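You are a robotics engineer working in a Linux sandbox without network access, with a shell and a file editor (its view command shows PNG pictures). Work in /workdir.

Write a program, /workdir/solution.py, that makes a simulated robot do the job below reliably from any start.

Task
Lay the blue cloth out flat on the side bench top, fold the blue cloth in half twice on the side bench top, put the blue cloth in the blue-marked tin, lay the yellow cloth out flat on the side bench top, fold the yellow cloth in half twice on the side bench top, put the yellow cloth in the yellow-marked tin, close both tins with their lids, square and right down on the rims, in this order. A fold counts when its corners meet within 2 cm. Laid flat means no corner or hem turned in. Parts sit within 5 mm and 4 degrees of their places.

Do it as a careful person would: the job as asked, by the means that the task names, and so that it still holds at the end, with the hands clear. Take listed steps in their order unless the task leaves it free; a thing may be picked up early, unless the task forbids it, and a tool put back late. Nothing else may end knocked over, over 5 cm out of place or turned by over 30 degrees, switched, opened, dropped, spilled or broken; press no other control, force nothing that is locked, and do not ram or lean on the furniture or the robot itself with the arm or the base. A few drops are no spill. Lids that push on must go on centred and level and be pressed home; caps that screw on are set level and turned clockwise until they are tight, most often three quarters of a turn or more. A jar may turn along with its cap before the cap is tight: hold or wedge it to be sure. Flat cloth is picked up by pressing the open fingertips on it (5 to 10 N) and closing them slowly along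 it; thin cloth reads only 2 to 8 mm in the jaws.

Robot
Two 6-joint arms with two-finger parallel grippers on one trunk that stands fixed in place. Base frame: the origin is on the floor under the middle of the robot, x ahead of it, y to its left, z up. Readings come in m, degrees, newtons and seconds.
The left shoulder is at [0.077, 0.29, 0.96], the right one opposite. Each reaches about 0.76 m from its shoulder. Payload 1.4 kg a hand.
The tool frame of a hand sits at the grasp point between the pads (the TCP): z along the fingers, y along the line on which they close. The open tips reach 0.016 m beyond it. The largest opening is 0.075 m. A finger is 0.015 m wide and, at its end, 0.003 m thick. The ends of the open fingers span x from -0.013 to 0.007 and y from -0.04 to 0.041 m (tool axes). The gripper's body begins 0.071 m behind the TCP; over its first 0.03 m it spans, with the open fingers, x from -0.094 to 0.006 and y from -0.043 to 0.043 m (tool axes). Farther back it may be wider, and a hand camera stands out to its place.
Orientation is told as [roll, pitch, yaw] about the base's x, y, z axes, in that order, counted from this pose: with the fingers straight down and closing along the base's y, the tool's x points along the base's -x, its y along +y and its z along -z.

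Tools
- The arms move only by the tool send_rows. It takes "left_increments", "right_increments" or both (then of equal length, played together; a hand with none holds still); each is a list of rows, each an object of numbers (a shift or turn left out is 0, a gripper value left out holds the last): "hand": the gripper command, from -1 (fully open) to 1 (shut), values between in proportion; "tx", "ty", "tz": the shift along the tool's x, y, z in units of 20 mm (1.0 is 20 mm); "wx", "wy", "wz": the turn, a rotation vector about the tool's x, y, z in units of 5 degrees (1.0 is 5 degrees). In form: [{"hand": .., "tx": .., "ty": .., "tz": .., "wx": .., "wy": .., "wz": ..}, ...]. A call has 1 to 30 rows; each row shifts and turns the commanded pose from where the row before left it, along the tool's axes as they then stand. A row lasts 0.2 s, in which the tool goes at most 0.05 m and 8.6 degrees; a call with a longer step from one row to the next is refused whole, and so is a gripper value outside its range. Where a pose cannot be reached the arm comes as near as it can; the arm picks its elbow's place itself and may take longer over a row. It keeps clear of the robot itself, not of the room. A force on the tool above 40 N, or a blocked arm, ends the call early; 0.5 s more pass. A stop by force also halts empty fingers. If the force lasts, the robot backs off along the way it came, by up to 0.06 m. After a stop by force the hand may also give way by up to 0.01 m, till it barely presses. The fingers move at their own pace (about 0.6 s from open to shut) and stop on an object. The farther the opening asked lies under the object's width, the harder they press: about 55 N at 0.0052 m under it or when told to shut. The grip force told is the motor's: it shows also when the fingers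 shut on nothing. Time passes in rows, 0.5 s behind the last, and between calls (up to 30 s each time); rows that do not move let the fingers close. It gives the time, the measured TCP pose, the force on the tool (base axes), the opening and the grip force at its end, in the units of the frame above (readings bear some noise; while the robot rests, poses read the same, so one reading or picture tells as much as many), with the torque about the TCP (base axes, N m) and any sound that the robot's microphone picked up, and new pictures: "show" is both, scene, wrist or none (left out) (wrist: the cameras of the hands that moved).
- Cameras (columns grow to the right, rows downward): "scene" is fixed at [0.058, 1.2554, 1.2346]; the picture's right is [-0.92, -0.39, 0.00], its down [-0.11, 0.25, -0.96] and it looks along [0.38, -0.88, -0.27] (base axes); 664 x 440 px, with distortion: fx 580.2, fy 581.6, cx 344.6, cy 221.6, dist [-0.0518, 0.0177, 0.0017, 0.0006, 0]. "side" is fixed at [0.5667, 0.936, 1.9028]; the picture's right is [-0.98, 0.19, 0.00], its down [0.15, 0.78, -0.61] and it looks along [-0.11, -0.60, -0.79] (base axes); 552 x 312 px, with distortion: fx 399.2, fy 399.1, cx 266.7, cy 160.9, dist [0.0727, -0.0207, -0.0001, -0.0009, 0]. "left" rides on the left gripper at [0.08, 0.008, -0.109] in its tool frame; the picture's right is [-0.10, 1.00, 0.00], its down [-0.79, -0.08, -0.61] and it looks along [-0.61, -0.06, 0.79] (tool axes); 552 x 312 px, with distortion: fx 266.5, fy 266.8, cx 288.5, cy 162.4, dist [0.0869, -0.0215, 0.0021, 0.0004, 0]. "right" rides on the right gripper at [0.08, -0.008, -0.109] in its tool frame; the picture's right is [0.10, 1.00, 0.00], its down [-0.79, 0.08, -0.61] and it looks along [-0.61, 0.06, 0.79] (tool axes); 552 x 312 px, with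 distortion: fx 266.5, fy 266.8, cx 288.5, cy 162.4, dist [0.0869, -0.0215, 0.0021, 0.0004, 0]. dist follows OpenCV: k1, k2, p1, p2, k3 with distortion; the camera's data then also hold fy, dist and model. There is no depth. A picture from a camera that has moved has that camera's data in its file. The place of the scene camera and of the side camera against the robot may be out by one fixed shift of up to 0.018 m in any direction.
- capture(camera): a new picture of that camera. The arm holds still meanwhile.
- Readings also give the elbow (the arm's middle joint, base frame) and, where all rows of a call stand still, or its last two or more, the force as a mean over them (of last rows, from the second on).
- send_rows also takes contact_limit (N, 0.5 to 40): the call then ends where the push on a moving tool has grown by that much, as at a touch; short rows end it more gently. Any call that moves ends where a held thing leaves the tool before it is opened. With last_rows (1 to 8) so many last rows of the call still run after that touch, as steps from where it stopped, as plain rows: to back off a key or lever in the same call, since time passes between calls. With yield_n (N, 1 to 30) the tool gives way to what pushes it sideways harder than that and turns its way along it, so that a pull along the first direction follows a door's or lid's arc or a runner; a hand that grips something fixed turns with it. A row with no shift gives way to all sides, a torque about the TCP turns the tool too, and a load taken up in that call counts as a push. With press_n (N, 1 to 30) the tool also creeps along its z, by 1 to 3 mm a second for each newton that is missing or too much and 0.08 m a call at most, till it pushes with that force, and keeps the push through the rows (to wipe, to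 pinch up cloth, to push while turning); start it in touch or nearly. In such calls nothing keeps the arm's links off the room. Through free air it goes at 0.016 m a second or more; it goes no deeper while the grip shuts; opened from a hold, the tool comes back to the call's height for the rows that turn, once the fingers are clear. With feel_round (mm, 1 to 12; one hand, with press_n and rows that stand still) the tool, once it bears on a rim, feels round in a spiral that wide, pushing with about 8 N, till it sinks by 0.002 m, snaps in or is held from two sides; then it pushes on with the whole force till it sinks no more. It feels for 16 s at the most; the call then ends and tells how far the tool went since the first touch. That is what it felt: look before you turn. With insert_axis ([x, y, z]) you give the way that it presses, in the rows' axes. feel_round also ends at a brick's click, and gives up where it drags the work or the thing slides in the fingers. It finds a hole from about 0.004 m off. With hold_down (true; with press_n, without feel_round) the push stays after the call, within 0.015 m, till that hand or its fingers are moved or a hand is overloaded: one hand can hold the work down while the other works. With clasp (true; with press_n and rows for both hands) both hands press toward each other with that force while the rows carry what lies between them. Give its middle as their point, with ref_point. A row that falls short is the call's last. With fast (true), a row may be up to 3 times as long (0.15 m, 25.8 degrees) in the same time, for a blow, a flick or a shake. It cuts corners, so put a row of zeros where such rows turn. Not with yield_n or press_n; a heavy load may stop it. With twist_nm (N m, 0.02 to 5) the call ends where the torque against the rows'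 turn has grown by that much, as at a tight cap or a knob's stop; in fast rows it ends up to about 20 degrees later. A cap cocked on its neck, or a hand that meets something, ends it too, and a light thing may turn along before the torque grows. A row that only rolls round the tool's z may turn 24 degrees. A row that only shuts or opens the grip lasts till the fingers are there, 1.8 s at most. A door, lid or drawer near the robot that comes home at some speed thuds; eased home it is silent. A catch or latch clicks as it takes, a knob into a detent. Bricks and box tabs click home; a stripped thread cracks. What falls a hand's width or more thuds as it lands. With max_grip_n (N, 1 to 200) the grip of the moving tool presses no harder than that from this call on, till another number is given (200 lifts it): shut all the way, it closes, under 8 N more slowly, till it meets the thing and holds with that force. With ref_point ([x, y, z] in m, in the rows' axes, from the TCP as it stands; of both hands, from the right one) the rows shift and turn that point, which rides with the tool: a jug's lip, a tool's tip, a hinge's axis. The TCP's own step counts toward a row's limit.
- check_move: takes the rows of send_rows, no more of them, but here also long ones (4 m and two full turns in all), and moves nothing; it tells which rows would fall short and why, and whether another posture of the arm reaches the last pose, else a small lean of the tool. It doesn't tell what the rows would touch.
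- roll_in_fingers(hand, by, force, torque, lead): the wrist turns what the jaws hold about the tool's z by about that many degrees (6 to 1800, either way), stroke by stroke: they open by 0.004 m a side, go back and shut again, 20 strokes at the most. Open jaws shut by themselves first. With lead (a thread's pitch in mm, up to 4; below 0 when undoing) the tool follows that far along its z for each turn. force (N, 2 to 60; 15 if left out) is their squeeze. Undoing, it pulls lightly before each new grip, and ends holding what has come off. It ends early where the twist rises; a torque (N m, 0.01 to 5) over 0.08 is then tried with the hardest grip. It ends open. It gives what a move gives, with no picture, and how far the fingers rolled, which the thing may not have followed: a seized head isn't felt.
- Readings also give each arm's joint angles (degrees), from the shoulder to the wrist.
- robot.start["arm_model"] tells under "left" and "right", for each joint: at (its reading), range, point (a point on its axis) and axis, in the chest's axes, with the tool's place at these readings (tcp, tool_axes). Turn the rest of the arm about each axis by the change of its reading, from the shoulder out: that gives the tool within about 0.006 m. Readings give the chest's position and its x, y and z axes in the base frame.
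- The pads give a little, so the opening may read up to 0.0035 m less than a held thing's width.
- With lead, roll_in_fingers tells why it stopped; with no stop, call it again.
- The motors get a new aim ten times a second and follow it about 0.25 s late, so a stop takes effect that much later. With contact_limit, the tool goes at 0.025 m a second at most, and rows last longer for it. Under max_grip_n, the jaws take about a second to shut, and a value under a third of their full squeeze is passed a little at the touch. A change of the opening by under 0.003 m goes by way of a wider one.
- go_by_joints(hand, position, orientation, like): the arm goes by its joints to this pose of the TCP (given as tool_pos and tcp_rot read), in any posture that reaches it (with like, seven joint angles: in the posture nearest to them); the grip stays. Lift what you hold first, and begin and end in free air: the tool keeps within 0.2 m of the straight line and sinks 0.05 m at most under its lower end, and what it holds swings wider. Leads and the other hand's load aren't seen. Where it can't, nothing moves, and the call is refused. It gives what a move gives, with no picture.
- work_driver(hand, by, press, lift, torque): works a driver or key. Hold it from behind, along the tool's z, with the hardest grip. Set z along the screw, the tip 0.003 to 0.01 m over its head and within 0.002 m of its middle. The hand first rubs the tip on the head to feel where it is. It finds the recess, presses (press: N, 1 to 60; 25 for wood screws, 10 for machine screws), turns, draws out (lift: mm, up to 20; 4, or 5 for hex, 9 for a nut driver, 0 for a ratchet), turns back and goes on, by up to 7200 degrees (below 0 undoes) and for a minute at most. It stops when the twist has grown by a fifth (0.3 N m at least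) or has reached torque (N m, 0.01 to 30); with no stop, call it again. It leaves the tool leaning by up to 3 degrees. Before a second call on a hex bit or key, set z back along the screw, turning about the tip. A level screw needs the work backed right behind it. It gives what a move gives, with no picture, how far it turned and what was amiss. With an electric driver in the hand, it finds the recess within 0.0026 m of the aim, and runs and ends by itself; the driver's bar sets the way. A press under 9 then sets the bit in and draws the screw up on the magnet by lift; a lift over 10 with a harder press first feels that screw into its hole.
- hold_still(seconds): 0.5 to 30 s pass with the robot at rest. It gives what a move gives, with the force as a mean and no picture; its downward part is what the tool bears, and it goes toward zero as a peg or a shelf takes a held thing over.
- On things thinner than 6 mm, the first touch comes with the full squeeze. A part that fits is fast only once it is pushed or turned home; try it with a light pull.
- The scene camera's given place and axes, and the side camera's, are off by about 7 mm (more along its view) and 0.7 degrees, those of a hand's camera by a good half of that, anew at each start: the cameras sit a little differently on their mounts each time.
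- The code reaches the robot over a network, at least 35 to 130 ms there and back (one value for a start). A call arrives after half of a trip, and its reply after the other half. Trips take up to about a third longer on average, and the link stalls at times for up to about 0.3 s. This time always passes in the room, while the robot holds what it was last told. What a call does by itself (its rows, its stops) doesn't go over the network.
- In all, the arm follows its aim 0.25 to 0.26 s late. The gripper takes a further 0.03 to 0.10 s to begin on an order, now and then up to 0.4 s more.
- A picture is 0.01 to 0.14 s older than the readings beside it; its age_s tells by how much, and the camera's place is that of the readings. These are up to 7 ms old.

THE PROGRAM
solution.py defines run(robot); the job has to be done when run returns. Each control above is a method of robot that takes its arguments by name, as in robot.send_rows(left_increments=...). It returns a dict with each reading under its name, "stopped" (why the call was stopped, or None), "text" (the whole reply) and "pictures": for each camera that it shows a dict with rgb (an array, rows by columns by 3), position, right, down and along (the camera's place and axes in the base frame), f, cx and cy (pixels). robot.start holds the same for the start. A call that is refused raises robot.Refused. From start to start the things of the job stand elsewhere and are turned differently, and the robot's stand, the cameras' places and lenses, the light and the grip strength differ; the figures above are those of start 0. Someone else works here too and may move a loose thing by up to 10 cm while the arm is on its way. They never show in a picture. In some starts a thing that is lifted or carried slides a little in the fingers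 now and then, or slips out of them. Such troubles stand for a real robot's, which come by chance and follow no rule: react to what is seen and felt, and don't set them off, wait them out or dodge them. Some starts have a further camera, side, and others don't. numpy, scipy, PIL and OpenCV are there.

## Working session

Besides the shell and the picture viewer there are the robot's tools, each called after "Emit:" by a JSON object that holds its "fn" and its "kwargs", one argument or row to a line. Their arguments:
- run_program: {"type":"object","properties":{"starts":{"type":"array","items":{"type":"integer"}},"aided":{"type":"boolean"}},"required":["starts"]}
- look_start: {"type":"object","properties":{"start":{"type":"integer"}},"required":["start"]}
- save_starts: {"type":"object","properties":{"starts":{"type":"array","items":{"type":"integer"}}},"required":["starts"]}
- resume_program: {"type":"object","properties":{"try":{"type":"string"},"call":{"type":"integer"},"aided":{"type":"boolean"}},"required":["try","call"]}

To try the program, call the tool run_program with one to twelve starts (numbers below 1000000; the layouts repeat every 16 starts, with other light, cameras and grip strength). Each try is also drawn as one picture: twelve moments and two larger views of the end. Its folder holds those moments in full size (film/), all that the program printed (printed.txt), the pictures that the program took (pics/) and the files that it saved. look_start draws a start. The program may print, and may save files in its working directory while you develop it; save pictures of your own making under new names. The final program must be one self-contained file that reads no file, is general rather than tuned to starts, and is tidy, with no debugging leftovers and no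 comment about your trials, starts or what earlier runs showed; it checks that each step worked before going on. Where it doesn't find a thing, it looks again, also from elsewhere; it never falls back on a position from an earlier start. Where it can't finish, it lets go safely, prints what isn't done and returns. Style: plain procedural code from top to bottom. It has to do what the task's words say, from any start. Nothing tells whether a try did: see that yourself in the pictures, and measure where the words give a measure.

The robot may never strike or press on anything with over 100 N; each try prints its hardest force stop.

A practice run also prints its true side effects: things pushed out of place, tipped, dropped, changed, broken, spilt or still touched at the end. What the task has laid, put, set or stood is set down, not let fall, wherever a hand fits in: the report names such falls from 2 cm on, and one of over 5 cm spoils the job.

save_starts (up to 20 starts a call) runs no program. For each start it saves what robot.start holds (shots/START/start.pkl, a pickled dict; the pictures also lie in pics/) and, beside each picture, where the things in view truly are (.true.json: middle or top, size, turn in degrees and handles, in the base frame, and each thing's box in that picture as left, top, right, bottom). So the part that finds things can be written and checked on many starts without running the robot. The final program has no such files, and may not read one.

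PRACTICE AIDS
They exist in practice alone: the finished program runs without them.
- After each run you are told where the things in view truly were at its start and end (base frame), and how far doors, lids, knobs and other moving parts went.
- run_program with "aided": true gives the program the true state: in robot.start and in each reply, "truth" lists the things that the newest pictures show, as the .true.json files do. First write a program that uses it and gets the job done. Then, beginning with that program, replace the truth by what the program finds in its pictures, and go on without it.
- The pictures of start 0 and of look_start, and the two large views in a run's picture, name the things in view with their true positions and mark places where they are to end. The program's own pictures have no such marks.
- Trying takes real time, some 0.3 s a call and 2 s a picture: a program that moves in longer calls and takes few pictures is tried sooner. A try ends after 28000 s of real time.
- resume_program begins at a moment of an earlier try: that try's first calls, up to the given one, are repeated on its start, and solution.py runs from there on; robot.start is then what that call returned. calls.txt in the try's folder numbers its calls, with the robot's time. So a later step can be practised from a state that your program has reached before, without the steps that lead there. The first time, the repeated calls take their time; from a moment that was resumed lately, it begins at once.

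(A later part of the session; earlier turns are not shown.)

```bash
cd /workdir; cat dev/p2_vision.py
```

```text
# ---------------------------------------------------------------- cameras

def mount(hand):
    """A hand camera's nominal place and axes (right, down, along) in its tool frame."""
    s = SIDE[hand]
    axes = np.array([[-0.0975 * s, -0.7871, -0.609], [0.9952, -0.0771 * s, -0.0597 * s], [0.0, -0.612, 0.7909]])
    return np.array([0.0801, 0.0079 * s, -0.1094]), Rotation.from_matrix(axes).as_matrix()


def lens_pose(hand, pose):
    """The calibrated camera's place and axes when the tool is at pose."""
    place, axes = mount(hand)
    return pose[0] + pose[1] @ (place + ARMS[hand]["lens_shift"]), pose[1] @ turn(ARMS[hand]["lens_turn"]) @ axes


def place_view(view):
    view["tool"] = true_pose(view["hand"], view["joints"], view["going"])
    view["place"], view["axes"] = lens_pose(view["hand"], view["tool"])


def look(hand):
    """A new picture of a hand's camera, with its calibrated pose."""
    view = dict(STATE["robot"].capture(camera=hand)["pictures"][hand])
    place, axes = mount(hand)
    rotation = Rotation.from_matrix(np.array([view["right"], view["down"], view["along"]]).T @ axes.T).as_matrix()
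    view.update(hand=hand, going=ARMS[hand]["going"], gap=STATE["reply"][hand + "_finger_gap"],
                joints=solve(hand, (view["position"] - rotation @ place, rotation)),
                fy=view.get("fy", view["f"]), dist=np.array(view.get("dist", np.zeros(5)), float))
    place_view(view)
    return view


def project(view, points):
    """Pixels (column, row) of points in the base frame."""
    local = (np.asarray(points) - view["place"]) @ view["axes"]
    depth = np.maximum(local[..., 2], 1e-3)
    x, y = local[..., 0] / depth, local[..., 1] / depth
    k1, k2, p1, p2, k3 = view["dist"]
    r = np.minimum(x * x + y * y, 2.5)
    gain = 1 + r * (k1 + r * (k2 + r * k3))
    cross = np.clip(x * y, -2, 2)
    return np.stack([view["f"] * (x * gain + 2 * p1 * cross + p2 * (r + 2 * np.minimum(x * x, 2.5))) + view["cx"],
                     view["fy"] * (y * gain + p1 * (r + 2 * np.minimum(y * y, 2.5)) + 2 * p2 * cross) + view["cy"]], -1)


def rays(view, pixels):
    """Directions of pixels in the camera's own axes."""
    matrix = np.array([[view["f"], 0, view["cx"]], [0, view["fy"], view["cy"]], [0, 0, 1]])
    flat = cv2.undistortPoints(np.asarray(pixels, float).reshape(-1, 1, 2), matrix, view["dist"]).reshape(-1, 2)
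    return np.c_[flat, np.ones(len(flat))]


def on_level(view, pixels, height=0.0):
    """x and y at which the pixels' rays meet the level at this height over the bench."""
    ways = rays(view, pixels) @ view["axes"].T
    reach = (STATE["bench_z"] + height - view["place"][2]) / np.minimum(ways[:, 2], -0.05)
    return view["place"][:2] + ways[:, :2] * reach[:, None]


def sample(view, image, points):
    """The image's values at an array of points (rows, columns, 3); zero outside the picture."""
    pixels = np.clip(project(view, points), -1e4, 1e4).astype(np.float32)
    return cv2.remap(image.astype(np.float32, copy=False), pixels[..., 0], pixels[..., 1], cv2.INTER_LINEAR)


def grid(middle, half, step, height=0.0):
    """Points of a level square, x down the rows and y along the columns."""
    ticks = np.arange(-half, half, step)
    return np.stack(np.broadcast_arrays(middle[0] + ticks[:, None], middle[1] + ticks, STATE["bench_z"] + height), -1)


def box(size):
    return np.ones((size, size), np.uint8)


def closed(mask, size):
    return cv2.morphologyEx(mask.astype(np.uint8), cv2.MORPH_CLOSE, box(size)) > 0


def opened(mask, size):
    return cv2.morphologyEx(mask.astype(np.uint8), cv2.MORPH_OPEN, box(size)) > 0


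def shrunk(mask, size):
    return cv2.erode(mask.astype(np.uint8), box(size)) > 0


def grown(mask, size):
    return cv2.dilate(mask.astype(np.uint8), box(size)) > 0


def blobs(mask, smallest):
    """Masks of the connected patches of at least that many pixels, the largest first."""
    count, labels, stats, _ = cv2.connectedComponentsWithStats(mask.astype(np.uint8))
    order = sorted(range(1, count), key=lambda k: -stats[k, cv2.CC_STAT_AREA])
    return [labels == k for k in order if stats[k, cv2.CC_STAT_AREA] >= smallest]


def tint(view, name):
    """Mask of the blue, yellow or wood-coloured pixels, by colour ratios."""
    red, green, blue = np.moveaxis(np.log(cv2.GaussianBlur(view["rgb"].astype(np.float32), (0, 0), 0.8) + 4), 2, 0)
    if name == "blue":
        return blue - red > 0.45
    if name == "yellow":
        return (green - blue > 0.85) & (red - green < 0.5)
    return (red - blue > 0.3) & (green - blue < 0.7) & (red - green > 0.1)


def viewing_pose(hand, target, reach, rotation, row=-0.33):
    """The pose with this rotation whose camera sees the target from reach away, over the fingertips."""
    place, axes = lens_pose(hand, (np.zeros(3), rotation))
    return target - reach * unit(axes @ [0, row, 1]) - place, rotation


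# ---------------------------------------------------------------- calibration

TIPS = np.array([[0.005, -0.0395, 0.014], [0.005, 0.0395, 0.014]])  # of the open fingers, tool frame
PATCH, PATCH_STEP = 10, 0.0015
DOUBT = np.r_[np.array([1, 1, 1, 2, 2, 3]) * DEG, [0.006] * 3, [0.005] * 3, [0.4 * DEG] * 3]


def find_lettering(view, colour):
    """The pixel in the middle of the black word on a tin's label, or None."""
    points = grid(on_level(view, [view["cx"], view["cy"] / 2])[0], 0.45, 0.002)
    bright = sample(view, view["rgb"].max(2), points)
    label = shrunk(closed(sample(view, tint(view, colour), points) > 0.5, 17), 3)
    ink = (bright < 0.65 * cv2.morphologyEx(bright, cv2.MORPH_CLOSE, box(9))) & label
    for word in blobs(closed(ink, 7), 200):
        (column, row), sides, _ = cv2.minAreaRect(cv2.findNonZero(word.astype(np.uint8)))
        short, long = np.sort(sides) * 0.002
        if 0.058 < long < 0.088 and 0.02 < short < 0.04 and label[grown(word, 7)].mean() > 0.97:
            return project(view, points[0, 0] + [row * 0.002, column * 0.002, 0])
    return None


def find_fingertips(hand, views):
    """Note the mask of the open fingers, which stay dark in all views; return the rays of their tips."""
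    lightest = np.percentile([view["rgb"][..., 0] / view["rgb"][..., 0].mean() for view in views], 75, axis=0)
    lightest = cv2.GaussianBlur(lightest.astype(np.float32), (0, 0), 0.7)
    view, tips, mask = views[0], [], np.zeros(lightest.shape, bool)
    for tip in TIPS:
        column, row = project(view, view["tool"][0] + view["tool"][1] @ tip).astype(int)
        near = lightest[row - 40:row + 60, column - 45:column + 45]
        level = (np.percentile(near, 4) + np.percentile(near, 70)) / 2
        rows, columns = np.nonzero(blobs(near < level, 1)[0])
        top = rows < rows.min() + 3
        tips.append([column - 45 + columns[top].mean(), row - 40 + rows[top].mean() - 1.5])
        mask |= lightest < level
    ARMS[hand]["fingers"] = np.any([part for part in blobs(mask, 500) if part[-1].any()], axis=0)
    ARMS[hand]["lens"] = {key: view[key] for key in ("f", "fy", "cx", "cy", "dist")}
    return rays(view, tips)


def match_patches(views, middle, search):
    """Sightings (view, mark, ray, weight) of patches of wood grain and of the labels, and the marks' heights."""
    points = grid(middle, 0.4, PATCH_STEP)
    maps, usable, on_label = [], [], 0
    for view in views:
        grey = sample(view, cv2.GaussianBlur(np.log(view["rgb"].mean(2) + 5), (0, 0), 0.7), points)
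        maps.append(grey - cv2.GaussianBlur(grey, (0, 0), 3))
        wood = shrunk(closed(sample(view, tint(view, "wood"), points) > 0.5, 7), 2 * PATCH + 9)
        label = shrunk(closed(sample(view, tint(view, "blue") | tint(view, "yellow"), points) > 0.5, 21), 2 * PATCH + 3)
        off_tins = np.min([np.abs(points[..., :2] - tin).max(2) for tin in STATE["tins"].values()], axis=0)
        on_label = off_tins < 0.05
        steep = np.linalg.norm(points - view["place"], axis=2) < 2 * (view["place"][2] - STATE["bench_z"])
        usable.append(steep & ((wood & (off_tins > 0.135)) | (label & on_label)))
    maps, usable = np.array(maps), np.array(usable)
    mean = ((maps * usable).sum(0) / np.maximum(usable.sum(0), 3)).astype(np.float32)
    edge = PATCH + search + 1
    shared = np.pad((usable.sum(0) >= 3)[edge:-edge, edge:-edge], edge).astype(np.uint8)
    marks = cv2.goodFeaturesToTrack(np.clip(mean, -0.08, 0.08), 160, 0.001, 16, mask=shared, blockSize=7)
    sightings, heights = [], []
    for column, row in [] if marks is None else marks[:, 0].astype(int):
        seen = np.nonzero(usable[:, row, column])[0]
        ranges = np.array([np.linalg.norm(views[k]["place"] - points[row, column]) for k in seen])
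        areas = maps[seen, row - edge + 1:row + edge, column - edge + 1:column + edge]
        pattern = np.average(areas[:, search:-search, search:-search], 0, ranges ** -6).astype(np.float32)
        for k, area, reach in zip(seen, areas, ranges):
            score = cv2.matchTemplate(area, pattern, cv2.TM_CCOEFF_NORMED)
            _, best, _, (j, i) = cv2.minMaxLoc(score)
            if best < 0.6 or min(i, j) == 0 or max(i, j) == 2 * search:
                continue
            n = score[i - 1:i + 2, j - 1:j + 2].astype(float)
            mixed = (n[0, 2] + n[2, 0] - n[0, 0] - n[2, 2]) / 4
            peak = np.array([[2 * best - n[0, 1] - n[2, 1], mixed], [mixed, 2 * best - n[1, 0] - n[1, 2]]])
            weak, strong = np.linalg.eigvalsh(peak)
            if weak > 1e-3:
                off = np.linalg.solve(peak, [n[2, 1] - n[0, 1], n[1, 2] - n[1, 0]]) / 2 + [i - search, j - search]
                pixel = project(views[k], points[row, column] + np.r_[off * PATCH_STEP, 0])
                sightings.append((k, len(heights), rays(views[k], pixel)[0], peak / strong / max(reach, 0.25) / 0.004))
        heights.append(0.003 * on_label[row, column])
    return sightings, heights


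def adjust(views, tips, sightings, heights):
    """Fit both arms' errors and the bench's height so that all views agree; return the typical misfit."""
    which, mark, ray, weight = (np.array(column) for column in zip(*sightings))
    heights, squared = np.array(heights), weight @ weight
    drop = np.array([view["place"][2] - STATE["bench_z"] for view in views])[which]
    names = ("offset", "shift", "lens_shift", "lens_turn")

    def misfit(values):
        STATE["bench_z"] = values[-1] / 100
        out = [values[:-1]]
        for hand, errors in zip(HANDS, values[:-1].reshape(2, -1) * DOUBT):
            ARMS[hand].update(zip(names, np.split(errors, [6, 9, 12])))
            place, axes = lens_pose(hand, (np.zeros(3), np.eye(3)))
            local = (TIPS - place) @ axes
            out.append((local / local[:, 2:] - tips[hand])[:, :2].ravel() / 0.0015)
        for view in views:
            place_view(view)
        place = np.array([view["place"] for view in views])[which]
        way = np.einsum("nij,nj->ni", np.array([view["axes"] for view in views])[which], ray)
        fall = place[:, 2] - STATE["bench_z"] - heights[mark]
        spot = place[:, :2] - way[:, :2] * (fall / way[:, 2])[:, None]
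        total, pull = np.tile(np.eye(2) * 1e-6, (len(heights), 1, 1)), np.zeros((len(heights), 2))
        np.add.at(total, mark, squared)
        np.add.at(pull, mark, np.einsum("nij,nj->ni", squared, spot))
        agreed = np.linalg.solve(total, pull[..., None])[..., 0]
        off = (np.einsum("nij,nj->ni", weight, spot - agreed[mark]) * (drop / fall)[:, None]).ravel()
        return np.concatenate(out + [off / (1 + (off / 0.7) ** 2) ** 0.25])

    first = np.concatenate([np.concatenate([ARMS[hand][name] for name in names]) / DOUBT for hand in HANDS])
    best = least_squares(misfit, np.r_[first, STATE["bench_z"] * 100], max_nfev=15).x
    return np.median(np.linalg.norm(misfit(best)[-2 * len(which):].reshape(-1, 2), axis=1))


def calibration_poses(hand, targets, count, rng):
    """Poses that see the targets with joints as different as can be, in an order that is short to travel."""
    poses = []
    for _ in range(6000):
        target = above(targets[rng.integers(len(targets))] + rng.uniform(-0.04, 0.04, 2), 0)
        rotation = attitude(rng.uniform(-np.pi, np.pi), rng.uniform(0, 45 * DEG), rng.uniform(-np.pi, np.pi))
        pose = viewing_pose(hand, target, rng.uniform(0.24, 0.42), rotation)
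        if 0.1 < pose[0][2] - STATE["bench_z"] and unit(target - lens_pose(hand, pose)[0])[2] < -0.6 \
                and leeway(hand, pose) > 5 * DEG and clearance({hand: pose}) > 0.06:
            centres, radii = balls(hand, pose)
            if (centres[:, 0] + radii).max() < targets[:, 0].max() + 0.2 \
                    and (centres[:, 2] - radii).min() > STATE["bench_z"] + 0.08:
                poses.append(pose)
        if len(poses) == 120:
            break
    joints = np.array([solve(hand, pose) for pose in poses]) * [1.5, 1.5, 1, 1, 2, 0.6]
    chosen = [0]
    while len(chosen) < count:
        chosen.append(int(np.linalg.norm(joints[:, None] - joints[chosen], axis=2).min(1).argmax()))
    return [poses[k] for k in sorted(chosen, key=lambda k: joints[k, 5])]


def note_labels(views):
    """Put each tin where the views saw its label's word; return those sightings."""
    sightings = []
    for mark, colour in enumerate(COLOURS):
        spots = []
        for k, view in enumerate(views):
            pixel = find_lettering(view, colour)
            if pixel is not None:
                spots.append(on_level(view, pixel)[0])
                sightings.append((k, mark, rays(view, pixel)[0], np.eye(2) / 0.002))
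        if spots:
            STATE["tins"][colour] = np.median(spots, axis=0)
    return sightings


def calibrate():
    """Look at the bench from many postures and work out the errors of joints and cameras."""
    rng = np.random.default_rng(0)
    views = []
    for yaw, out in ((0, 0.24), (-35, 0.24), (-15, 0.32), (-55, 0.3), (30, 0.26)):
        travel({hand: within_reach(hand, (ARMS[hand]["base"] + np.r_[toward(SIDE[hand] * yaw * DEG / 2) * out, 0.02],
                                          attitude(SIDE[hand] * yaw * DEG))) for hand in HANDS}, rest=2)
        views += [look(hand) for hand in HANDS]
        note_labels(views[-2:])
        if len(STATE["tins"]) == 2 and len(views) >= 4:
            break
    if len(STATE["tins"]) < 2:
        return False
    for _ in range(3):
        tins = np.mean(list(STATE["tins"].values()), axis=0)
        for hand in HANDS:
            park([OTHER[hand]])
            targets = tins + ([[0, 0.06], [-0.03, 0.2], [0, 0.32]] if hand == "left" else [[0, 0], [0.05, 0.05], [-0.03, 0.2]])
            for pose in calibration_poses(hand, targets, 13, rng):
                travel({hand: pose}, rest=3)
                views.append(look(hand))
        tips = {hand: find_fingertips(hand, [view for view in views if view["hand"] == hand]) for hand in HANDS}
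        if fit_views(views, tips):
            STATE["survey"] = views
            return True
        views = []
    return False


def fit_views(views, tips):
    """Calibrate roughly on the labels, then finely on the wood grain."""
    for _ in range(2):
        sightings = note_labels(views)
        if len(sightings) < 10:
            return False
        adjust(views, tips, sightings, [0.003, 0.003])
    for search in (6, 4, 3):
        note_labels(views)
        sightings, heights = match_patches(views, np.mean(list(STATE["tins"].values()), axis=0) + [0, 0.2], search)
        if len(sightings) < 100:
            return False
        misfit = adjust(views, tips, sightings, heights)
    note_labels(views)
    print(f"calibrated on {len(sightings)} sightings, misfit {misfit:.2f}, bench top at {STATE['bench_z']:.3f}")
    return misfit < 0.8
```

```bash
cd /workdir; cat dev/p3_cloth.py
```

```text
# ---------------------------------------------------------------- seeing cloth

CLOTH = 0.235  # side of a cloth
TIN, TIN_HEIGHT = 0.168, 0.04
MAP_STEP = 0.001
SEAM = {"blue": 0.04, "yellow": 0.025}  # least contrast of the seam along a hem


def cloth_pixels(view, colour):
    """Mask of the pixels that are more than half cloth of this colour."""
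    red, green, blue = np.moveaxis(np.log(cv2.GaussianBlur(view["rgb"].astype(np.float32), (0, 0), 0.8) + 4), 2, 0)
    half = blue - red > 0.03 if colour == "blue" else green - blue > 0.66
    return half & grown(opened(tint(view, colour), 2), 3)


def in_tins(points, margin):
    """Mask of the points that lie over a tin or within the margin of one."""
    a, b = STATE["tins"].values()
    along = unit(b - a)
    off = points[..., :2] - (a + b) / 2
    return (np.abs(off @ along) < (distance(a, b) + TIN) / 2 + margin) & (np.abs(off @ [-along[1], along[0]]) < TIN / 2 + margin)


def find_bench(views):
    """Note the bench's nearest and farthest x."""
    points = grid(np.mean(list(STATE["tins"].values()), axis=0) + [0, 0.1], 0.45, 0.004)
    wood = sum(sample(view, tint(view, "wood"), points) for view in views)
    seen = sum(sample(view, ~ARMS[view["hand"]]["fingers"], points) for view in views)
    top = blobs(opened((wood > 0.6 * seen) & (seen > 1.5), 3), 1)[0]
    rows = np.nonzero(top.sum(1) > 20)[0]
    STATE["near"], STATE["far"] = points[rows[0], 0, 0], points[rows[-1], 0, 0]


def cloth_shape(views, colour, middle, half=0.26, height=0.001, step=MAP_STEP, inside_tin=False):
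    """The cloth's footprint as the views agree on it, or None."""
    points = grid(middle, half, step, height)
    cloth, bare = [], []
    for view in views:
        own = cloth_pixels(view, colour)
        ground = tint(view, "wood") | tint(view, COLOURS[colour == "blue"])
        if inside_tin:
            ground = ~grown(ARMS[view["hand"]]["fingers"], 5)
        cloth.append(sample(view, own, points))
        bare.append(sample(view, grown(opened(ground & ~own, 2), 5) & ~own, points))
    cloth, bare = np.sum(cloth, axis=0), np.sum(bare, axis=0)
    share = cloth / np.maximum(cloth + bare, 0.9)
    mask = cv2.GaussianBlur(share, (0, 0), 0.8) > 1 - 0.5 / np.sqrt(np.maximum(cloth + bare, 1))
    parts = blobs(closed(mask, 3) & (in_tins(points, 0.0) == inside_tin), 0.0008 / step ** 2)
    if not parts:
        return None
    contour = max(cv2.findContours(parts[0].astype(np.uint8), cv2.RETR_EXTERNAL, cv2.CHAIN_APPROX_NONE)[0], key=len)[:, 0]
    ring = ndimage.gaussian_filter1d(points[contour[:, 1], contour[:, 0], :2], 1.0, axis=0, mode="wrap")
    ring = np.vstack([ring, ring[:1]])
    length = np.r_[0, np.cumsum(np.linalg.norm(np.diff(ring, axis=0), axis=1))]
    outline = np.stack([np.interp(np.arange(0, length[-1], 0.001), length, ring[:, k]) for k in (0, 1)], -1)
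    filled = ndimage.binary_fill_holes(parts[0])
    return dict(outline=outline, points=points[..., :2], mask=filled, area=filled.sum() * step ** 2,
                middle=points[filled][:, :2].mean(0), bare=bare)


def cross(a, b):
    return a[..., 0] * b[..., 1] - a[..., 1] * b[..., 0]


def fit_line(points):
    """A point on the best line, its direction from the first point to the last, and the scatter about it."""
    middle = points.mean(0)
    way = np.linalg.svd(points - middle, full_matrices=False)[2][0]
    return middle, way * np.sign(way @ (points[-1] - points[0])), cross(points - middle, way).std()


def meeting(a, b):
    """Where two lines (point, direction) meet."""
    return a[0] + a[1] * cross(b[0] - a[0], b[1]) / (cross(a[1], b[1]) or 1e-9)


def along_ring(values, width, axis=0):
    return ndimage.gaussian_filter1d(np.asarray(values, float), width, axis=axis, mode="wrap")


def stitch_brightness(view, colour):
    """A picture in which the pale thread stands out from the cloth."""
    return np.log(view["rgb"] @ ([0.6, 0.4, 0.0] if colour == "blue" else [0.0, 0.3, 0.7]) + 5)


def stitching(view, colour, outline):
    """For each point of the outline, the contrast of a hem's seam just inside it, and how well the view shows that."""
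    tangent = np.roll(outline, -4, 0) - np.roll(outline, 4, 0)
    inward = np.c_[-tangent[:, 1], tangent[:, 0], np.zeros(len(outline))] / np.linalg.norm(tangent, axis=1)[:, None]
    points = np.c_[outline, np.full(len(outline), STATE["bench_z"] + 0.001)]
    depths = np.arange(-0.008, 0.008, 0.0005)[:, None, None]
    cloth = cloth_pixels(view, colour)
    edge = along_ring(0.008 - sample(view, cloth, points + depths * inward).sum(0) * 0.0005, 2)
    across = points + (depths + 0.006 + edge[:, None]) * inward
    shown = sample(view, ~grown(ARMS[view["hand"]]["fingers"], 5), across).min(0) * (np.abs(edge) < 0.007)
    profile = along_ring(sample(view, stitch_brightness(view, colour), across), 4, axis=1)
    ridge = (profile[11:19] - np.maximum(profile[6:14], profile[16:24])).max(0)
    way = view["place"] - points
    return ridge, ndimage.minimum_filter1d(shown, 13, mode="wrap") * way[:, 2] * 0.25 ** 3 / (way * way).sum(1) ** 2


def read_hems(shape, views, colour):
    """Mark the points of the outline that are hem and not fold."""
    ridge, weight = np.array([stitching(view, colour, shape["outline"]) for view in views]).transpose(1, 0, 2)
    shape["shown"] = weight.sum(0)
    shape["seam"] = (np.clip(ridge / SEAM[colour], -1, 3) * weight).sum(0) / (shape["shown"] + 0.01)
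    shape["hem"] = shape["seam"] > 0.8


def find_vertices(shape):
    """Indices of the outline's kinks, and the angle by which it turns left at each of its points."""
    outline = shape["outline"]
    ahead, behind = np.roll(outline, -12, 0) - outline, outline - np.roll(outline, 12, 0)
    bend = along_ring(np.arctan2(cross(behind, ahead), (ahead * behind).sum(1)), 1)
    size = np.abs(bend)
    return np.nonzero((size > 35 * DEG) & (size == ndimage.maximum_filter1d(size, 17, mode="wrap")))[0], bend


def find_corners(shape):
    """Indices of the cloth's own corners on the outline: two hems meet there at about a right angle."""
    vertices, bend = find_vertices(shape)
    return [k for k in vertices if 60 * DEG < bend[k] < 112 * DEG
            and all(shape["hem"].take(k + way * np.arange(8, 20), mode="wrap").mean() > 0.5 for way in (1, -1))]


def find_hems(shape):
    """Stretches (first index, last index) of the outline that run along one hem."""
    count = len(shape["outline"])
    hem = ndimage.grey_closing(shape["hem"].astype(np.uint8), 19, mode="wrap") > 0
    hem[find_vertices(shape)[0]] = False
    breaks = np.nonzero(~hem)[0]
    return [(first, last) for first, last in zip(breaks, np.roll(breaks, -1)) if (last - first) % count > 30]


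def plan_views(hand, targets, count, sharp):
    """Poses from which the hand's camera sees the targets steeply and from different sides; sharp asks for near ones."""
    rng = STATE["chance"]
    middle = (targets.min(0) + targets.max(0)) / 2
    points = np.c_[targets, np.full(len(targets), STATE["bench_z"])]
    out = heading(middle - ARMS[hand]["base"][:2])
    clear = np.pad(~grown(ARMS[hand]["fingers"], 25)[12:-12, 12:-12], 12).astype(np.float32)
    options = []
    for _ in range(2500):
        aim = above(middle + rng.uniform(0, 0.7) * (targets[rng.integers(len(targets))] - middle), 0)
        upright = aim, attitude(out + rng.uniform(-100, 100) * DEG, rng.uniform(-36, 10) * DEG)
        rotation = leant(upright, max(rng.uniform(-20, 45), 0) * DEG, out)[1]
        pose = viewing_pose(hand, aim, rng.uniform(0.21, 0.45), rotation, rng.uniform(-0.36, -0.2))
        if pose[0][2] < STATE["bench_z"] + 0.085 or leeway(hand, pose) < 2.5 * DEG:
            continue
        view = dict(ARMS[hand]["lens"])
        view["place"], view["axes"] = lens_pose(hand, pose)
        reach = np.linalg.norm(view["place"] - points, axis=1)
        steep = (view["place"][2] - aim[2]) / reach
        options.append((pose, view["place"], sample(view, clear, points[None])[0] * steep * (0.21 / reach) ** (1.5 if sharp else 0.3)))
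        if len(options) == 250:
            break
    poses, places, wanted = [], [], np.ones(len(targets))
    for _ in range(count if options else 0):
        pose, place, seen = max(options, key=lambda o: (o[2] @ wanted) * (0.1 + min([0.12] + [distance(o[1], p) for p in places])))
        poses.append(pose)
        places.append(place)
        wanted *= np.exp(-2.5 * seen)
    poses.sort(key=lambda pose: solve(hand, pose)[5])
    return poses if ARMS[hand]["joints"][5] < 0 else poses[::-1]


def views_of(hand, targets, count, sharp=False):
    return [look(hand) for pose in plan_views(hand, targets, count, sharp) if travel({hand: pose}, gaps={hand: OPEN}, rest=2)]


def around(middle, radius):
    return np.array([middle[:2] + radius * toward(angle) for angle in np.arange(0, 360, 20) * DEG])


def survey_cloth(colour, height=0.001):
    """Look at the cloth until all of its outline has been seen from close by."""
    targets, views, shape = STATE["cloths"][colour], [], None
    for count in (2, 3, 2, 2):
        views += views_of("left", targets, count, shape is not None)
        middle, rough = (targets.mean(0), True) if shape is None else (shape["middle"], False)
        shape = cloth_shape(views, colour, middle, height=height) if views else None
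        if shape is None:
            search_bench()
            targets = STATE["cloths"][colour]
            continue
        read_hems(shape, views, colour)
        STATE["cloths"][colour] = targets = shape["outline"][::20]
        if not rough:
            targets = shape["outline"][shape["shown"] < 0.05][::8]
            if len(targets) < 8:
                break
    return shape


def find_cloths(views):
    """Note roughly where the cloths lie."""
    middle = np.mean(list(STATE["tins"].values()), axis=0)
    for colour in COLOURS:
        shape = cloth_shape(views, colour, middle + [0, 0.35], 0.5, 0.01, 0.004)
        if shape is not None:
            STATE["cloths"][colour] = shape["outline"][::25]


def search_bench():
    """Sweep the left hand's camera along the bench for the cloths."""
    x = (STATE["near"] + STATE["far"]) / 2
    y = max(tin[1] for tin in STATE["tins"].values())
    find_cloths([view for spot in ([x - 0.1, y + 0.3], [x - 0.1, y + 0.52], [x + 0.08, y + 0.5])
                 for view in views_of("left", around(np.array(spot), 0.15), 1)])
```

```bash
cd /workdir; cat dev/p4_flat.py; cat dev/rec.py; cat dev/x_flat.py; cat dev/build.py; cat dev/L
```

```text
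# ---------------------------------------------------------------- pinching cloth

PINCH_GAP = 0.03
PINCH_PUSH = 4.0  # friction adds about as much again
MARGIN = 0.007  # from the cloth's edge to a fingertip


def clear_of_tins(pose):
    centres, radii = ball_centres(pose), HAND_BALLS[:, 3]
    low = centres[:, 2] - radii < STATE["bench_z"] + TIN_HEIGHT + 0.005
    return not in_tins(centres[low], radii[low] + 0.005).any()


def pinch_rotation(hand, spot, yaw, least=0):
    """The most upright rotation with this yaw and level fingertips that works at spot, or None."""
    for lean in sorted(range(-21, 43, 3), key=lambda lean: abs(lean - least)):
        rotation = attitude(yaw, lean * DEG)
        if all(leeway(hand, tip_pose(spot, height, rotation)) > DEG for height in (0, 0.04)) \
                and clear_of_tins(tip_pose(spot, 0, rotation)):
            return rotation
    return None


def find_bite(points, mask, target, yaw):
    """The outer and inner place nearest to the target for two fingertips that both stand on cloth, or None."""
    depth = ndimage.distance_transform_edt(mask) * MAP_STEP
    across = toward(yaw + np.pi / 2) * PINCH_GAP / 2
    rows, columns = np.round(across / MAP_STEP).astype(int)
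    room = np.minimum(np.roll(depth, (rows, columns), (0, 1)), np.roll(depth, (-rows, -columns), (0, 1)))
    spots = points[(room >= MARGIN) & (np.linalg.norm(points - target, axis=2) < 0.04)]
    if not len(spots):
        return None
    spot = spots[np.linalg.norm(spots - target, axis=1).argmin()]
    return sorted([spot + across, spot - across], key=lambda tip: distance(tip, target))


def find_grips(hand, shape, target):
    """All ways for the hand to pinch the cloth next to the target, a point of its outline."""
    row, column = np.round((target - shape["points"][0, 0]) / MAP_STEP).astype(int)
    near = np.s_[max(row - 70, 0):row + 70, max(column - 70, 0):column + 70]
    grips = []
    for yaw in heading(target - ARMS[hand]["base"][:2]) + np.arange(-105, 106, 15) * DEG:
        bite = find_bite(shape["points"][near], shape["mask"][near], target, yaw)
        rotation = None if bite is None else pinch_rotation(hand, np.mean(bite, axis=0), yaw)
        if rotation is not None:
            grips.append(dict(points=shape["points"][near], mask=shape["mask"][near], target=target, yaw=yaw, bite=bite,
                              rotation=rotation, cost=np.arccos(min(-rotation[2, 2], 1)) + distance(bite[0], target) / 0.02))
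    return grips


def holds(hand):
    return STATE["reply"][hand + "_finger_gap"] > 0.0009


def pinch(hand, colour, grip):
    """Look at the place from close by, press the open fingertips on it and shut them; the inner one stays put."""
    rotation, spot = grip["rotation"], np.mean(grip["bite"], axis=0)
    if not (travel({hand: within_reach(hand, tip_pose(spot, 0.08, rotation))}, gaps={hand: PINCH_GAP})
            and move({hand: tip_pose(spot - 0.03 * toward(grip["yaw"]), 0.05, rotation)}, rest=2)):
        return False
    view = look(hand)
    level = np.dstack([grip["points"], np.full(grip["mask"].shape, STATE["bench_z"] + 0.001)])
    own = cloth_pixels(view, colour)
    bare = sample(view, grown(opened(tint(view, "wood") & ~own, 3), 5) & ~own, level) > 0.5
    bite = find_bite(grip["points"], grown(grip["mask"], 5) & ~bare & (grip["mask"] | (sample(view, own, level) > 0.5)),
                     grip["target"], grip["yaw"])
    if bite is None or distance(np.mean(bite, axis=0), spot) > 0.015:
        print("the cloth isn't where it was seen")
        return False
    grip["bite"], spot = bite, np.mean(bite, axis=0)
    low = {hand: tip_pose(spot, 0.012, rotation)}
    play({hand: straight(aimed(hand), tip_pose(spot, 0.04, rotation), 2) + straight(tip_pose(spot, 0.04, rotation), low[hand], 3)}, rest=2)
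    settle(low, 0.002)
    down = tip_pose(spot, 0, rotation)
    done = play({hand: straight(aimed(hand), down, 4) + [down] * 2 + straight(down, tip_pose(bite[1], 0, rotation), 5)},
                gaps={hand: np.r_[[PINCH_GAP] * 5, np.linspace(PINCH_GAP, 0, 6)]},
                push=[0, 0, 0, 0, PINCH_PUSH / 2, PINCH_PUSH], rest=2, free=False) and holds(hand)
    DEV(hand, grip)
    return done


def release(outward, push=0.0):
    """Open the fingers so that the outer one smooths the pinched cloth outward, and lift them."""
    play({hand: [aimed(hand)] + [(aimed(hand)[0] + np.r_[way, 0] * PINCH_GAP * k / 8, aimed(hand)[1]) for k in range(5)]
          for hand, way in outward.items()},
         gaps={hand: np.r_[0, np.linspace(0, PINCH_GAP, 5)] for hand in outward}, push=push, free=False)
    rise(outward, 0.08, stride=0.02)


def carry(routes, stride=0.025, **options):
    """Move the fingertips in straight lines through poses, both hands in step; tell whether they still hold cloth."""
    paths = {hand: [] for hand in routes}
    last = {hand: aimed(hand) for hand in routes}
    for k in range(len(next(iter(routes.values())))):
        goals = apart({hand: route[k] for hand, route in routes.items()})
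        count = max(steps_between(last[hand], goals[hand], stride) for hand in routes)
        for poses in zip(*(straight(last[hand], goals[hand], count) for hand in routes)):
            for hand, pose in apart(dict(zip(routes, poses))).items():
                paths[hand].append(pose)
        last = goals
    return play(paths, **options) and all(holds(hand) for hand in routes)


def here(hand, height, shift=0.0):
    """The hand's present pose, with the fingertips at this height and shifted."""
    return tip_pose(tip_of(aimed(hand))[:2] + shift, height, aimed(hand)[1])


def set_down(colour):
    """Lower cloth that the hands may still hold on to the free part of the bench and let go."""
    shut = [hand for hand in HANDS if ARMS[hand]["gap"] == 0]
    if not shut:
        return
    tips = np.array([tip_of(measured(hand)) for hand in shut])
    if tips[:, 2].max() > STATE["bench_z"] + 0.1:
        shift = work_spot(colour) - tips[:, :2].mean(0)
        carry({hand: [here(hand, 0.25, shift), here(hand, 0.03, shift)] for hand in shut})
    elif any(holds(hand) for hand in shut):
        carry({hand: [here(hand, 0.008)] for hand in shut})
    release({hand: np.zeros(2) for hand in shut})


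# ---------------------------------------------------------------- laying flat

def work_spot(colour):
    """The middle of the place for the flat cloth: near the robot, between the tins and the other cloth."""
    x = max(STATE["near"] + 0.025, ARMS["left"]["base"][0] + 0.21) + CLOTH / 2
    edge = max(tin[1] for tin in STATE["tins"].values()) + TIN / 2
    room = CLOTH + 0.14
    for other, outline in STATE["cloths"].items():
        beside = outline[np.abs(outline[:, 0] - x) < CLOTH / 2 + 0.07]
        if other != colour and len(beside):
            room = min(room, beside[:, 1].min() - edge)
    return np.array([x, edge + max(room / 2 + 0.005, CLOTH / 2 + 0.035)])


def spread(middle, way, yaws, outward):
    """Lift the cloth with both hands, pull it taut and lay it down moving along x that way (+1, -1)."""
    def row(x, width, height):
        y = middle[1] + max(width - CLOTH + 0.03, 0) / 2
        return {hand: tip_pose([x, y + SIDE[hand] * width / 2], height, attitude(yaws[hand])) for hand in HANDS}

    def through(*rows):
        return {hand: [each[hand] for each in rows] for hand in HANDS}

    def span():
        return distance(*(tip_of(measured(hand)) for hand in HANDS))

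    first, last, high = middle[0] - way * (CLOTH / 2 + 0.07), middle[0] + way * (CLOTH / 2 - 0.02), CLOTH + 0.04
    if way > 0:
        first = max(first, STATE["near"] - 0.03, ARMS["left"]["base"][0] + 0.18)
    width = span()
    top = row(first, width, high)
    half = {hand: straight(here(hand, 0.18), top[hand], 2)[0] for hand in HANDS}
    between = (tip_of(half["left"]) - tip_of(half["right"])) * [1, 1, 0]
    half = {hand: (pose[0] + SIDE[hand] * (unit(between) * width - between) / 2, pose[1]) for hand, pose in half.items()}
    if not carry(through({hand: here(hand, 0.06) for hand in HANDS}, half, top), stride=0.03, free=False):
        return False
    while span() > width - 0.013 and width < 1.3 * CLOTH:
        width += 0.03
        if not carry(through(row(first, width, high)), stride=0.008, rest=2, free=False):
            return False
    print("taut at %.3f of %.3f" % (span(), width))
    DEV("taut")
    width = span()
    if not carry(through(row(first, width, high - 0.035), row(first + way * 0.07, width, CLOTH - 0.05),
                         row(last - way * 0.015, width, 0.025), row(last - way * 0.005, width, 0.012),
                         row(last, width, 0.006), row(last, width, 0.002)), stride=0.02, free=False):
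        return False
    release(outward)
    return True


def draw_out(colour, shape):
    """Lift the heap by a corner, or else by a tip of it, and trail it over the free part of the bench."""
    corners, (vertices, bend) = find_corners(shape), find_vertices(shape)
    options = [(grip["cost"] + 2 * (k not in corners) + (not shape["hem"][k]) + STATE["chance"].uniform(0, 0.7), grip)
               for k in list(vertices[bend[vertices] > 0]) + list(range(0, len(bend), 80))
               for grip in find_grips("left", shape, shape["outline"][k])]
    if not options or not pinch("left", colour, min(options, key=lambda option: option[0])[1]):
        return False
    tail, head = work_spot(colour) + [0.05, -0.1], work_spot(colour) + [-0.04, 0.17]
    rotation = attitude(np.clip(yaw_of(aimed("left")[1]), -50 * DEG, 20 * DEG))
    top = tip_pose(tail, 0.33, rotation)
    if not (carry({"left": [here("left", 0.05), here("left", 0.2, (shape["middle"] - tip_of(aimed("left"))[:2]) / 2),
                            straight(here("left", 0.33), top, 2)[0], top]}, stride=0.03, rest=3)
            and carry({"left": [tip_pose(0.8 * tail + 0.2 * head, 0.25, rotation), tip_pose(0.1 * tail + 0.9 * head, 0.03, rotation),
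                                tip_pose(head, 0.008, rotation)]}, free=False)):
        return False
    release({"left": unit(head - tail)})
    return True


def rated_pairs(shape):
    """Pairs (cost, index, index, shortfall) of outline points to spread the cloth by: ends of a hem, or far apart."""
    outline, corners, (vertices, bend) = shape["outline"], find_corners(shape), find_vertices(shape)
    pairs = []
    for first, last in find_hems(shape):
        length = (last - first) % len(outline) * 0.001
        if 0.13 < length < 1.1 * CLOTH:
            loose = [k not in corners for k in (first, last)]
            pairs.append((max(CLOTH - length, 0) / 0.025 + 1.5 * sum(loose), first, last, (CLOTH - length) * (loose[1] - loose[0])))
    for a, b in itertools.combinations(vertices[bend[vertices] > 0], 2):
        if distance(outline[a], outline[b]) > 0.16:
            pairs.append((10 - 8 * distance(outline[a], outline[b]) + sum(k not in corners for k in (a, b)), a, b, 0))
    return pairs


def tilted_away(hand, grips):
    """The pose in which a hand that holds its grip leaves room for the other one."""
    grip, other = grips[hand], grips[OTHER[hand]]
    for lean in (0, 12, 24, 36):
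        pose = within_reach(hand, leant(tip_pose(grip["bite"][1], 0.004, grip["rotation"]), lean * DEG,
                                        heading(other["bite"][1] - grip["bite"][1])))
        if all(clearance({hand: pose, OTHER[hand]: tip_pose(spot, height, other["rotation"])}) > ARM_ROOM for spot, height in
               ((other["bite"][1], 0), (other["bite"][1], 0.08), (other["bite"][1] - 0.03 * toward(other["yaw"]), 0.05))):
            return pose
    return None


def pinch_both(colour, grips):
    return pinch("left", colour, grips["left"]) \
        and carry({"left": [tilted_away("left", grips) or here("left", 0.004)]}, free=False) \
        and pinch("right", colour, grips["right"])


def plan_spread(shape):
    """The best grips for both hands, with how the cloth is to be turned and laid; None if there are none."""
    outline, options, known = shape["outline"], [], {}
    for cost, first, last, shortfall in sorted(rated_pairs(shape))[:8]:
        cost += STATE["chance"].uniform(0, 0.5)
        for a, b, shift in ((first, last, shortfall / 2), (last, first, -shortfall / 2)):
            twist = wrap(np.pi / 2 - heading(outline[a] - outline[b]))
            if abs(twist) > 115 * DEG:
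                continue
            for key in {("left", a), ("right", b)} - set(known):
                known[key] = find_grips(key[0], shape, outline[key[1]])
            way = 1 if cross(outline[a] - outline[b], shape["middle"] - outline[b]) > 0 else -1
            for pair in itertools.product(known["left", a], known["right", b]):
                wanted = np.array([grip["yaw"] + twist for grip in pair])
                yaws = np.clip(wanted, -60 * DEG, 60 * DEG)
                effort = sum(grip["cost"] for grip in pair) + (2 * abs(wanted - yaws) + 0.3 * abs(yaws)).sum() + abs(twist)
                options.append(dict(cost=cost + effort / 2, grips=dict(zip(HANDS, pair)), yaws=dict(zip(HANDS, yaws)),
                                    way=way, shift=shift))
    return next((plan for plan in sorted(options, key=lambda plan: plan["cost"])[:400] if tilted_away("left", plan["grips"])), None)


def open_further(colour, shape):
    plan = plan_spread(shape)
    if plan is None:
        return draw_out(colour, shape)
    print("plan: way", plan["way"], "cost %.1f" % plan["cost"], "yaws", np.round(np.array(list(plan["yaws"].values())) / DEG))
    outward = {hand: toward(heading(grip["bite"][0] - grip["bite"][1]) + plan["yaws"][hand] - grip["yaw"])
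               for hand, grip in plan["grips"].items()}
    return pinch_both(colour, plan["grips"]) \
        and spread(work_spot(colour) + [0, plan["shift"]], plan["way"], plan["yaws"], outward)

# ================= DEV ONLY =================
import os, pickle, time, sys, traceback, builtins, copy
REC = dict(views=[], calls=[], notes=[])
START = int(os.getcwd().split('start')[-1].split('_')[0]) if 'start' in os.getcwd() else -1
_T0 = time.time()
def print(*a, **k):
    with open('log.txt', 'a') as f:
        builtins.print('[%d %.0fs %.0fr]' % (len(REC['calls']), STATE['reply']['time'] if 'reply' in STATE else 0, time.time() - _T0), *a, file=f)
np.set_printoptions(precision=3, suppress=True, linewidth=200)
class Rec:
    def __init__(s, robot): s.r = robot; s.start = robot.start; s.Refused = robot.Refused
    def __getattr__(s, name):
        def call(**k):
            try: out = getattr(s.r, name)(**k)
            except s.r.Refused:
                print('refused',name); raise
            REC['calls'].append(dict(name=name, out={a: b for a, b in out.items() if a not in ('pictures', 'text', 'truth')}, cmd={h:ARMS[h]['command'] for h in ARMS},by=[f.name for f in traceback.extract_stack()[-6:-1]]))
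            if name == 'capture': REC['truth'] = out.get('truth')
            for line in out['text'].splitlines():
                if 'sound' in line or 'heard' in line or 'short' in line: print('   >>', line[:200])
            return out
        return call
_look = look
def keep(v, tag):
    d = {k: x for k, x in v.items() if k != 'rgb'}
    d.update(png=cv2.imencode('.png', v['rgb'])[1], tag=tag, truth=REC.get('truth'), call=len(REC['calls']), time=STATE['reply']['time']); v['id'] = d['id'] = len(REC['views']); REC['views'].append(d)
def look(hand, tag=None):
    v = _look(hand); v['truth'] = REC.get('truth')
    keep(v, tag or '/'.join(f.name for f in traceback.extract_stack()[-4:-1] if f.name[0] != '<')); return v
def snap(cam, tag=''):
    v = dict(STATE['robot'].capture(camera=cam)['pictures'][cam]); v['hand'] = cam; keep(v, tag); return v
def truth(name, cam='side', tag=None):
    for c in (cam, 'scene'):
        if c not in STATE['robot'].start['pictures'] and c == 'side' and not REC.get('resumed'): continue
        if tag: snap(c, tag)
        else: STATE['robot'].capture(camera=c)
        t = [t for t in REC['truth'] or [] if t['name'] == name]
        if t: return t if 'lid' in name else t[0]
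def mark(name):
    STATE['reply'] = STATE['robot'].hold_still(seconds=0.5)
    n = len(REC['calls']) + REC.get('base', 0)
    pickle.dump(dict(ARMS=ARMS, STATE={k: v for k, v in STATE.items() if k not in ('robot', 'survey')}, n=n), open(f'mark_{n}.pkl', 'wb')); print('MARK', name, n)
def restore(robot, path):
    d = pickle.load(open('/workdir/runs/' + path, 'rb')); ARMS.update(d['ARMS']); STATE.update(d['STATE'], robot=robot); REC.update(base=d['n'], resumed=True)
def dump():
    pickle.dump(dict(REC, ARMS=ARMS, STATE={k: v for k, v in STATE.items() if k not in ('robot', 'survey')}), open('data.pkl', 'wb'))
def frame_fix(robot):
    T={t['name']:t for t in robot.start.get('truth') or []}
    if 'blue-marked tin' not in T or 'yellow-marked tin' not in T: return
    a,b=(np.array(T[c+'-marked tin']['top'][:2]) for c in COLOURS); p,q=(STATE['tins'][c] for c in COLOURS)
    R=turn(UP*(heading(q-p)-heading(b-a)))[:2,:2]; STATE['fix']=(R,(p+q)/2-R@(a+b)/2)
def mine(P):
    P=np.array(P,float); R,t=STATE['fix']; return np.concatenate([P[...,:2]@R.T+t,P[...,2:]-0.73],-1)
def DEV(tag,grip=None):
    t=truth(STATE['colour']+' cloth',tag=None if grip is not None else tag,cam='side' if grip is not None else 'scene') if 'fix' in STATE else None
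    c=np.full((4,3),np.nan) if t is None else mine(t['own_corners'])
    if grip is not None:
        d=np.linalg.norm(c[:,:2]-grip['target'],axis=1); r=STATE['reply']
        print('  pinch',tag,np.round(grip['target'],2),'yaw %.0f lean %.0f'%(grip['yaw']/DEG,np.arccos(-grip['rotation'][2,2]*.99999)/DEG),'corner',d.argmin(),'off %.0f'%(d.min()*1e3),'F %.0f'%r[tag+'_contact_force'][2],'gap %.1f'%(r[tag+'_finger_gap']*1e3))
    elif t is not None and tag!='taut': print(tag,'open',t['lies_open'],'top %.0f'%((t['top_z']-.73)*1e3),'sides',np.round(np.linalg.norm(c-np.roll(c,1,0),axis=1)*1e3),'diag',np.round(np.linalg.norm(c[:2]-c[2:],axis=1)*1e3),'z',np.round(c[:,2]*1e3))
    return t
_cloth_shape=cloth_shape
def cloth_shape(views,*a,**k):
    s=_cloth_shape(views,*a,**k); REC.setdefault('shapes',[]).append(([v.get('id') for v in views],a,k,sys._getframe(1).f_code.co_name)); return s
def begin(robot):
    set_up(robot); calibrate(); frame_fix(robot); find_bench(STATE['survey']); park(['right']); search_bench(); print('bench',STATE['near'],STATE['far'],{c:o.mean(0) for c,o in STATE['cloths'].items()}); mark('cal')

def run(robot):
    global PINCH_GAP
    PINCH_GAP=[0.024,0.032][START//2%2]
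    begin(robot); colour=STATE['colour']=COLOURS[START%2]; print(colour,PINCH_GAP)
    for k in range(6):
        shape=survey_cloth(colour); t=DEV('state'); mark('state')
        if k==5: break
        done=open_further(colour,shape)
        set_down(colour); park(['right']); STATE['cloths'][colour]=around(work_spot(colour),0.16) if done else STATE['cloths'][colour]
import sys,glob
src=''.join(open(f).read() for f in sorted(glob.glob('/workdir/dev/p[0-9]_*.py')))
open('/workdir/dev/lib.py','w').write(src)
if len(sys.argv)>1 and sys.argv[1]=='lib': sys.exit()
if len(sys.argv)>1:
    src+=open('/workdir/dev/rec.py').read()+open(f'/workdir/dev/{sys.argv[1]}.py').read()+'''
_run = run
def run(robot):
    try: _run(Rec(robot))
    except Exception: print(traceback.format_exc()); builtins.print('CRASH', traceback.format_exc()[-300:])
    finally: dump()
'''
open('/workdir/solution.py','w').write(src.rstrip()+'\n'); compile(src,'s','exec')
#!/bin/bash
# L runprefix [grep -E pattern] [width]
for d in /workdir/runs/$1*; do echo "== $(basename $d)"; grep -v "MARK\|>>" $d/log.txt | grep -E "${2:-.}" | sed 's/ [0-9]*s [0-9]*r\]/]/g; s/np.float64//g; s/\. / /g; s/  */ /g; s/; the commanded pose.*//' | cut -c1-${3:-160}; done
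```

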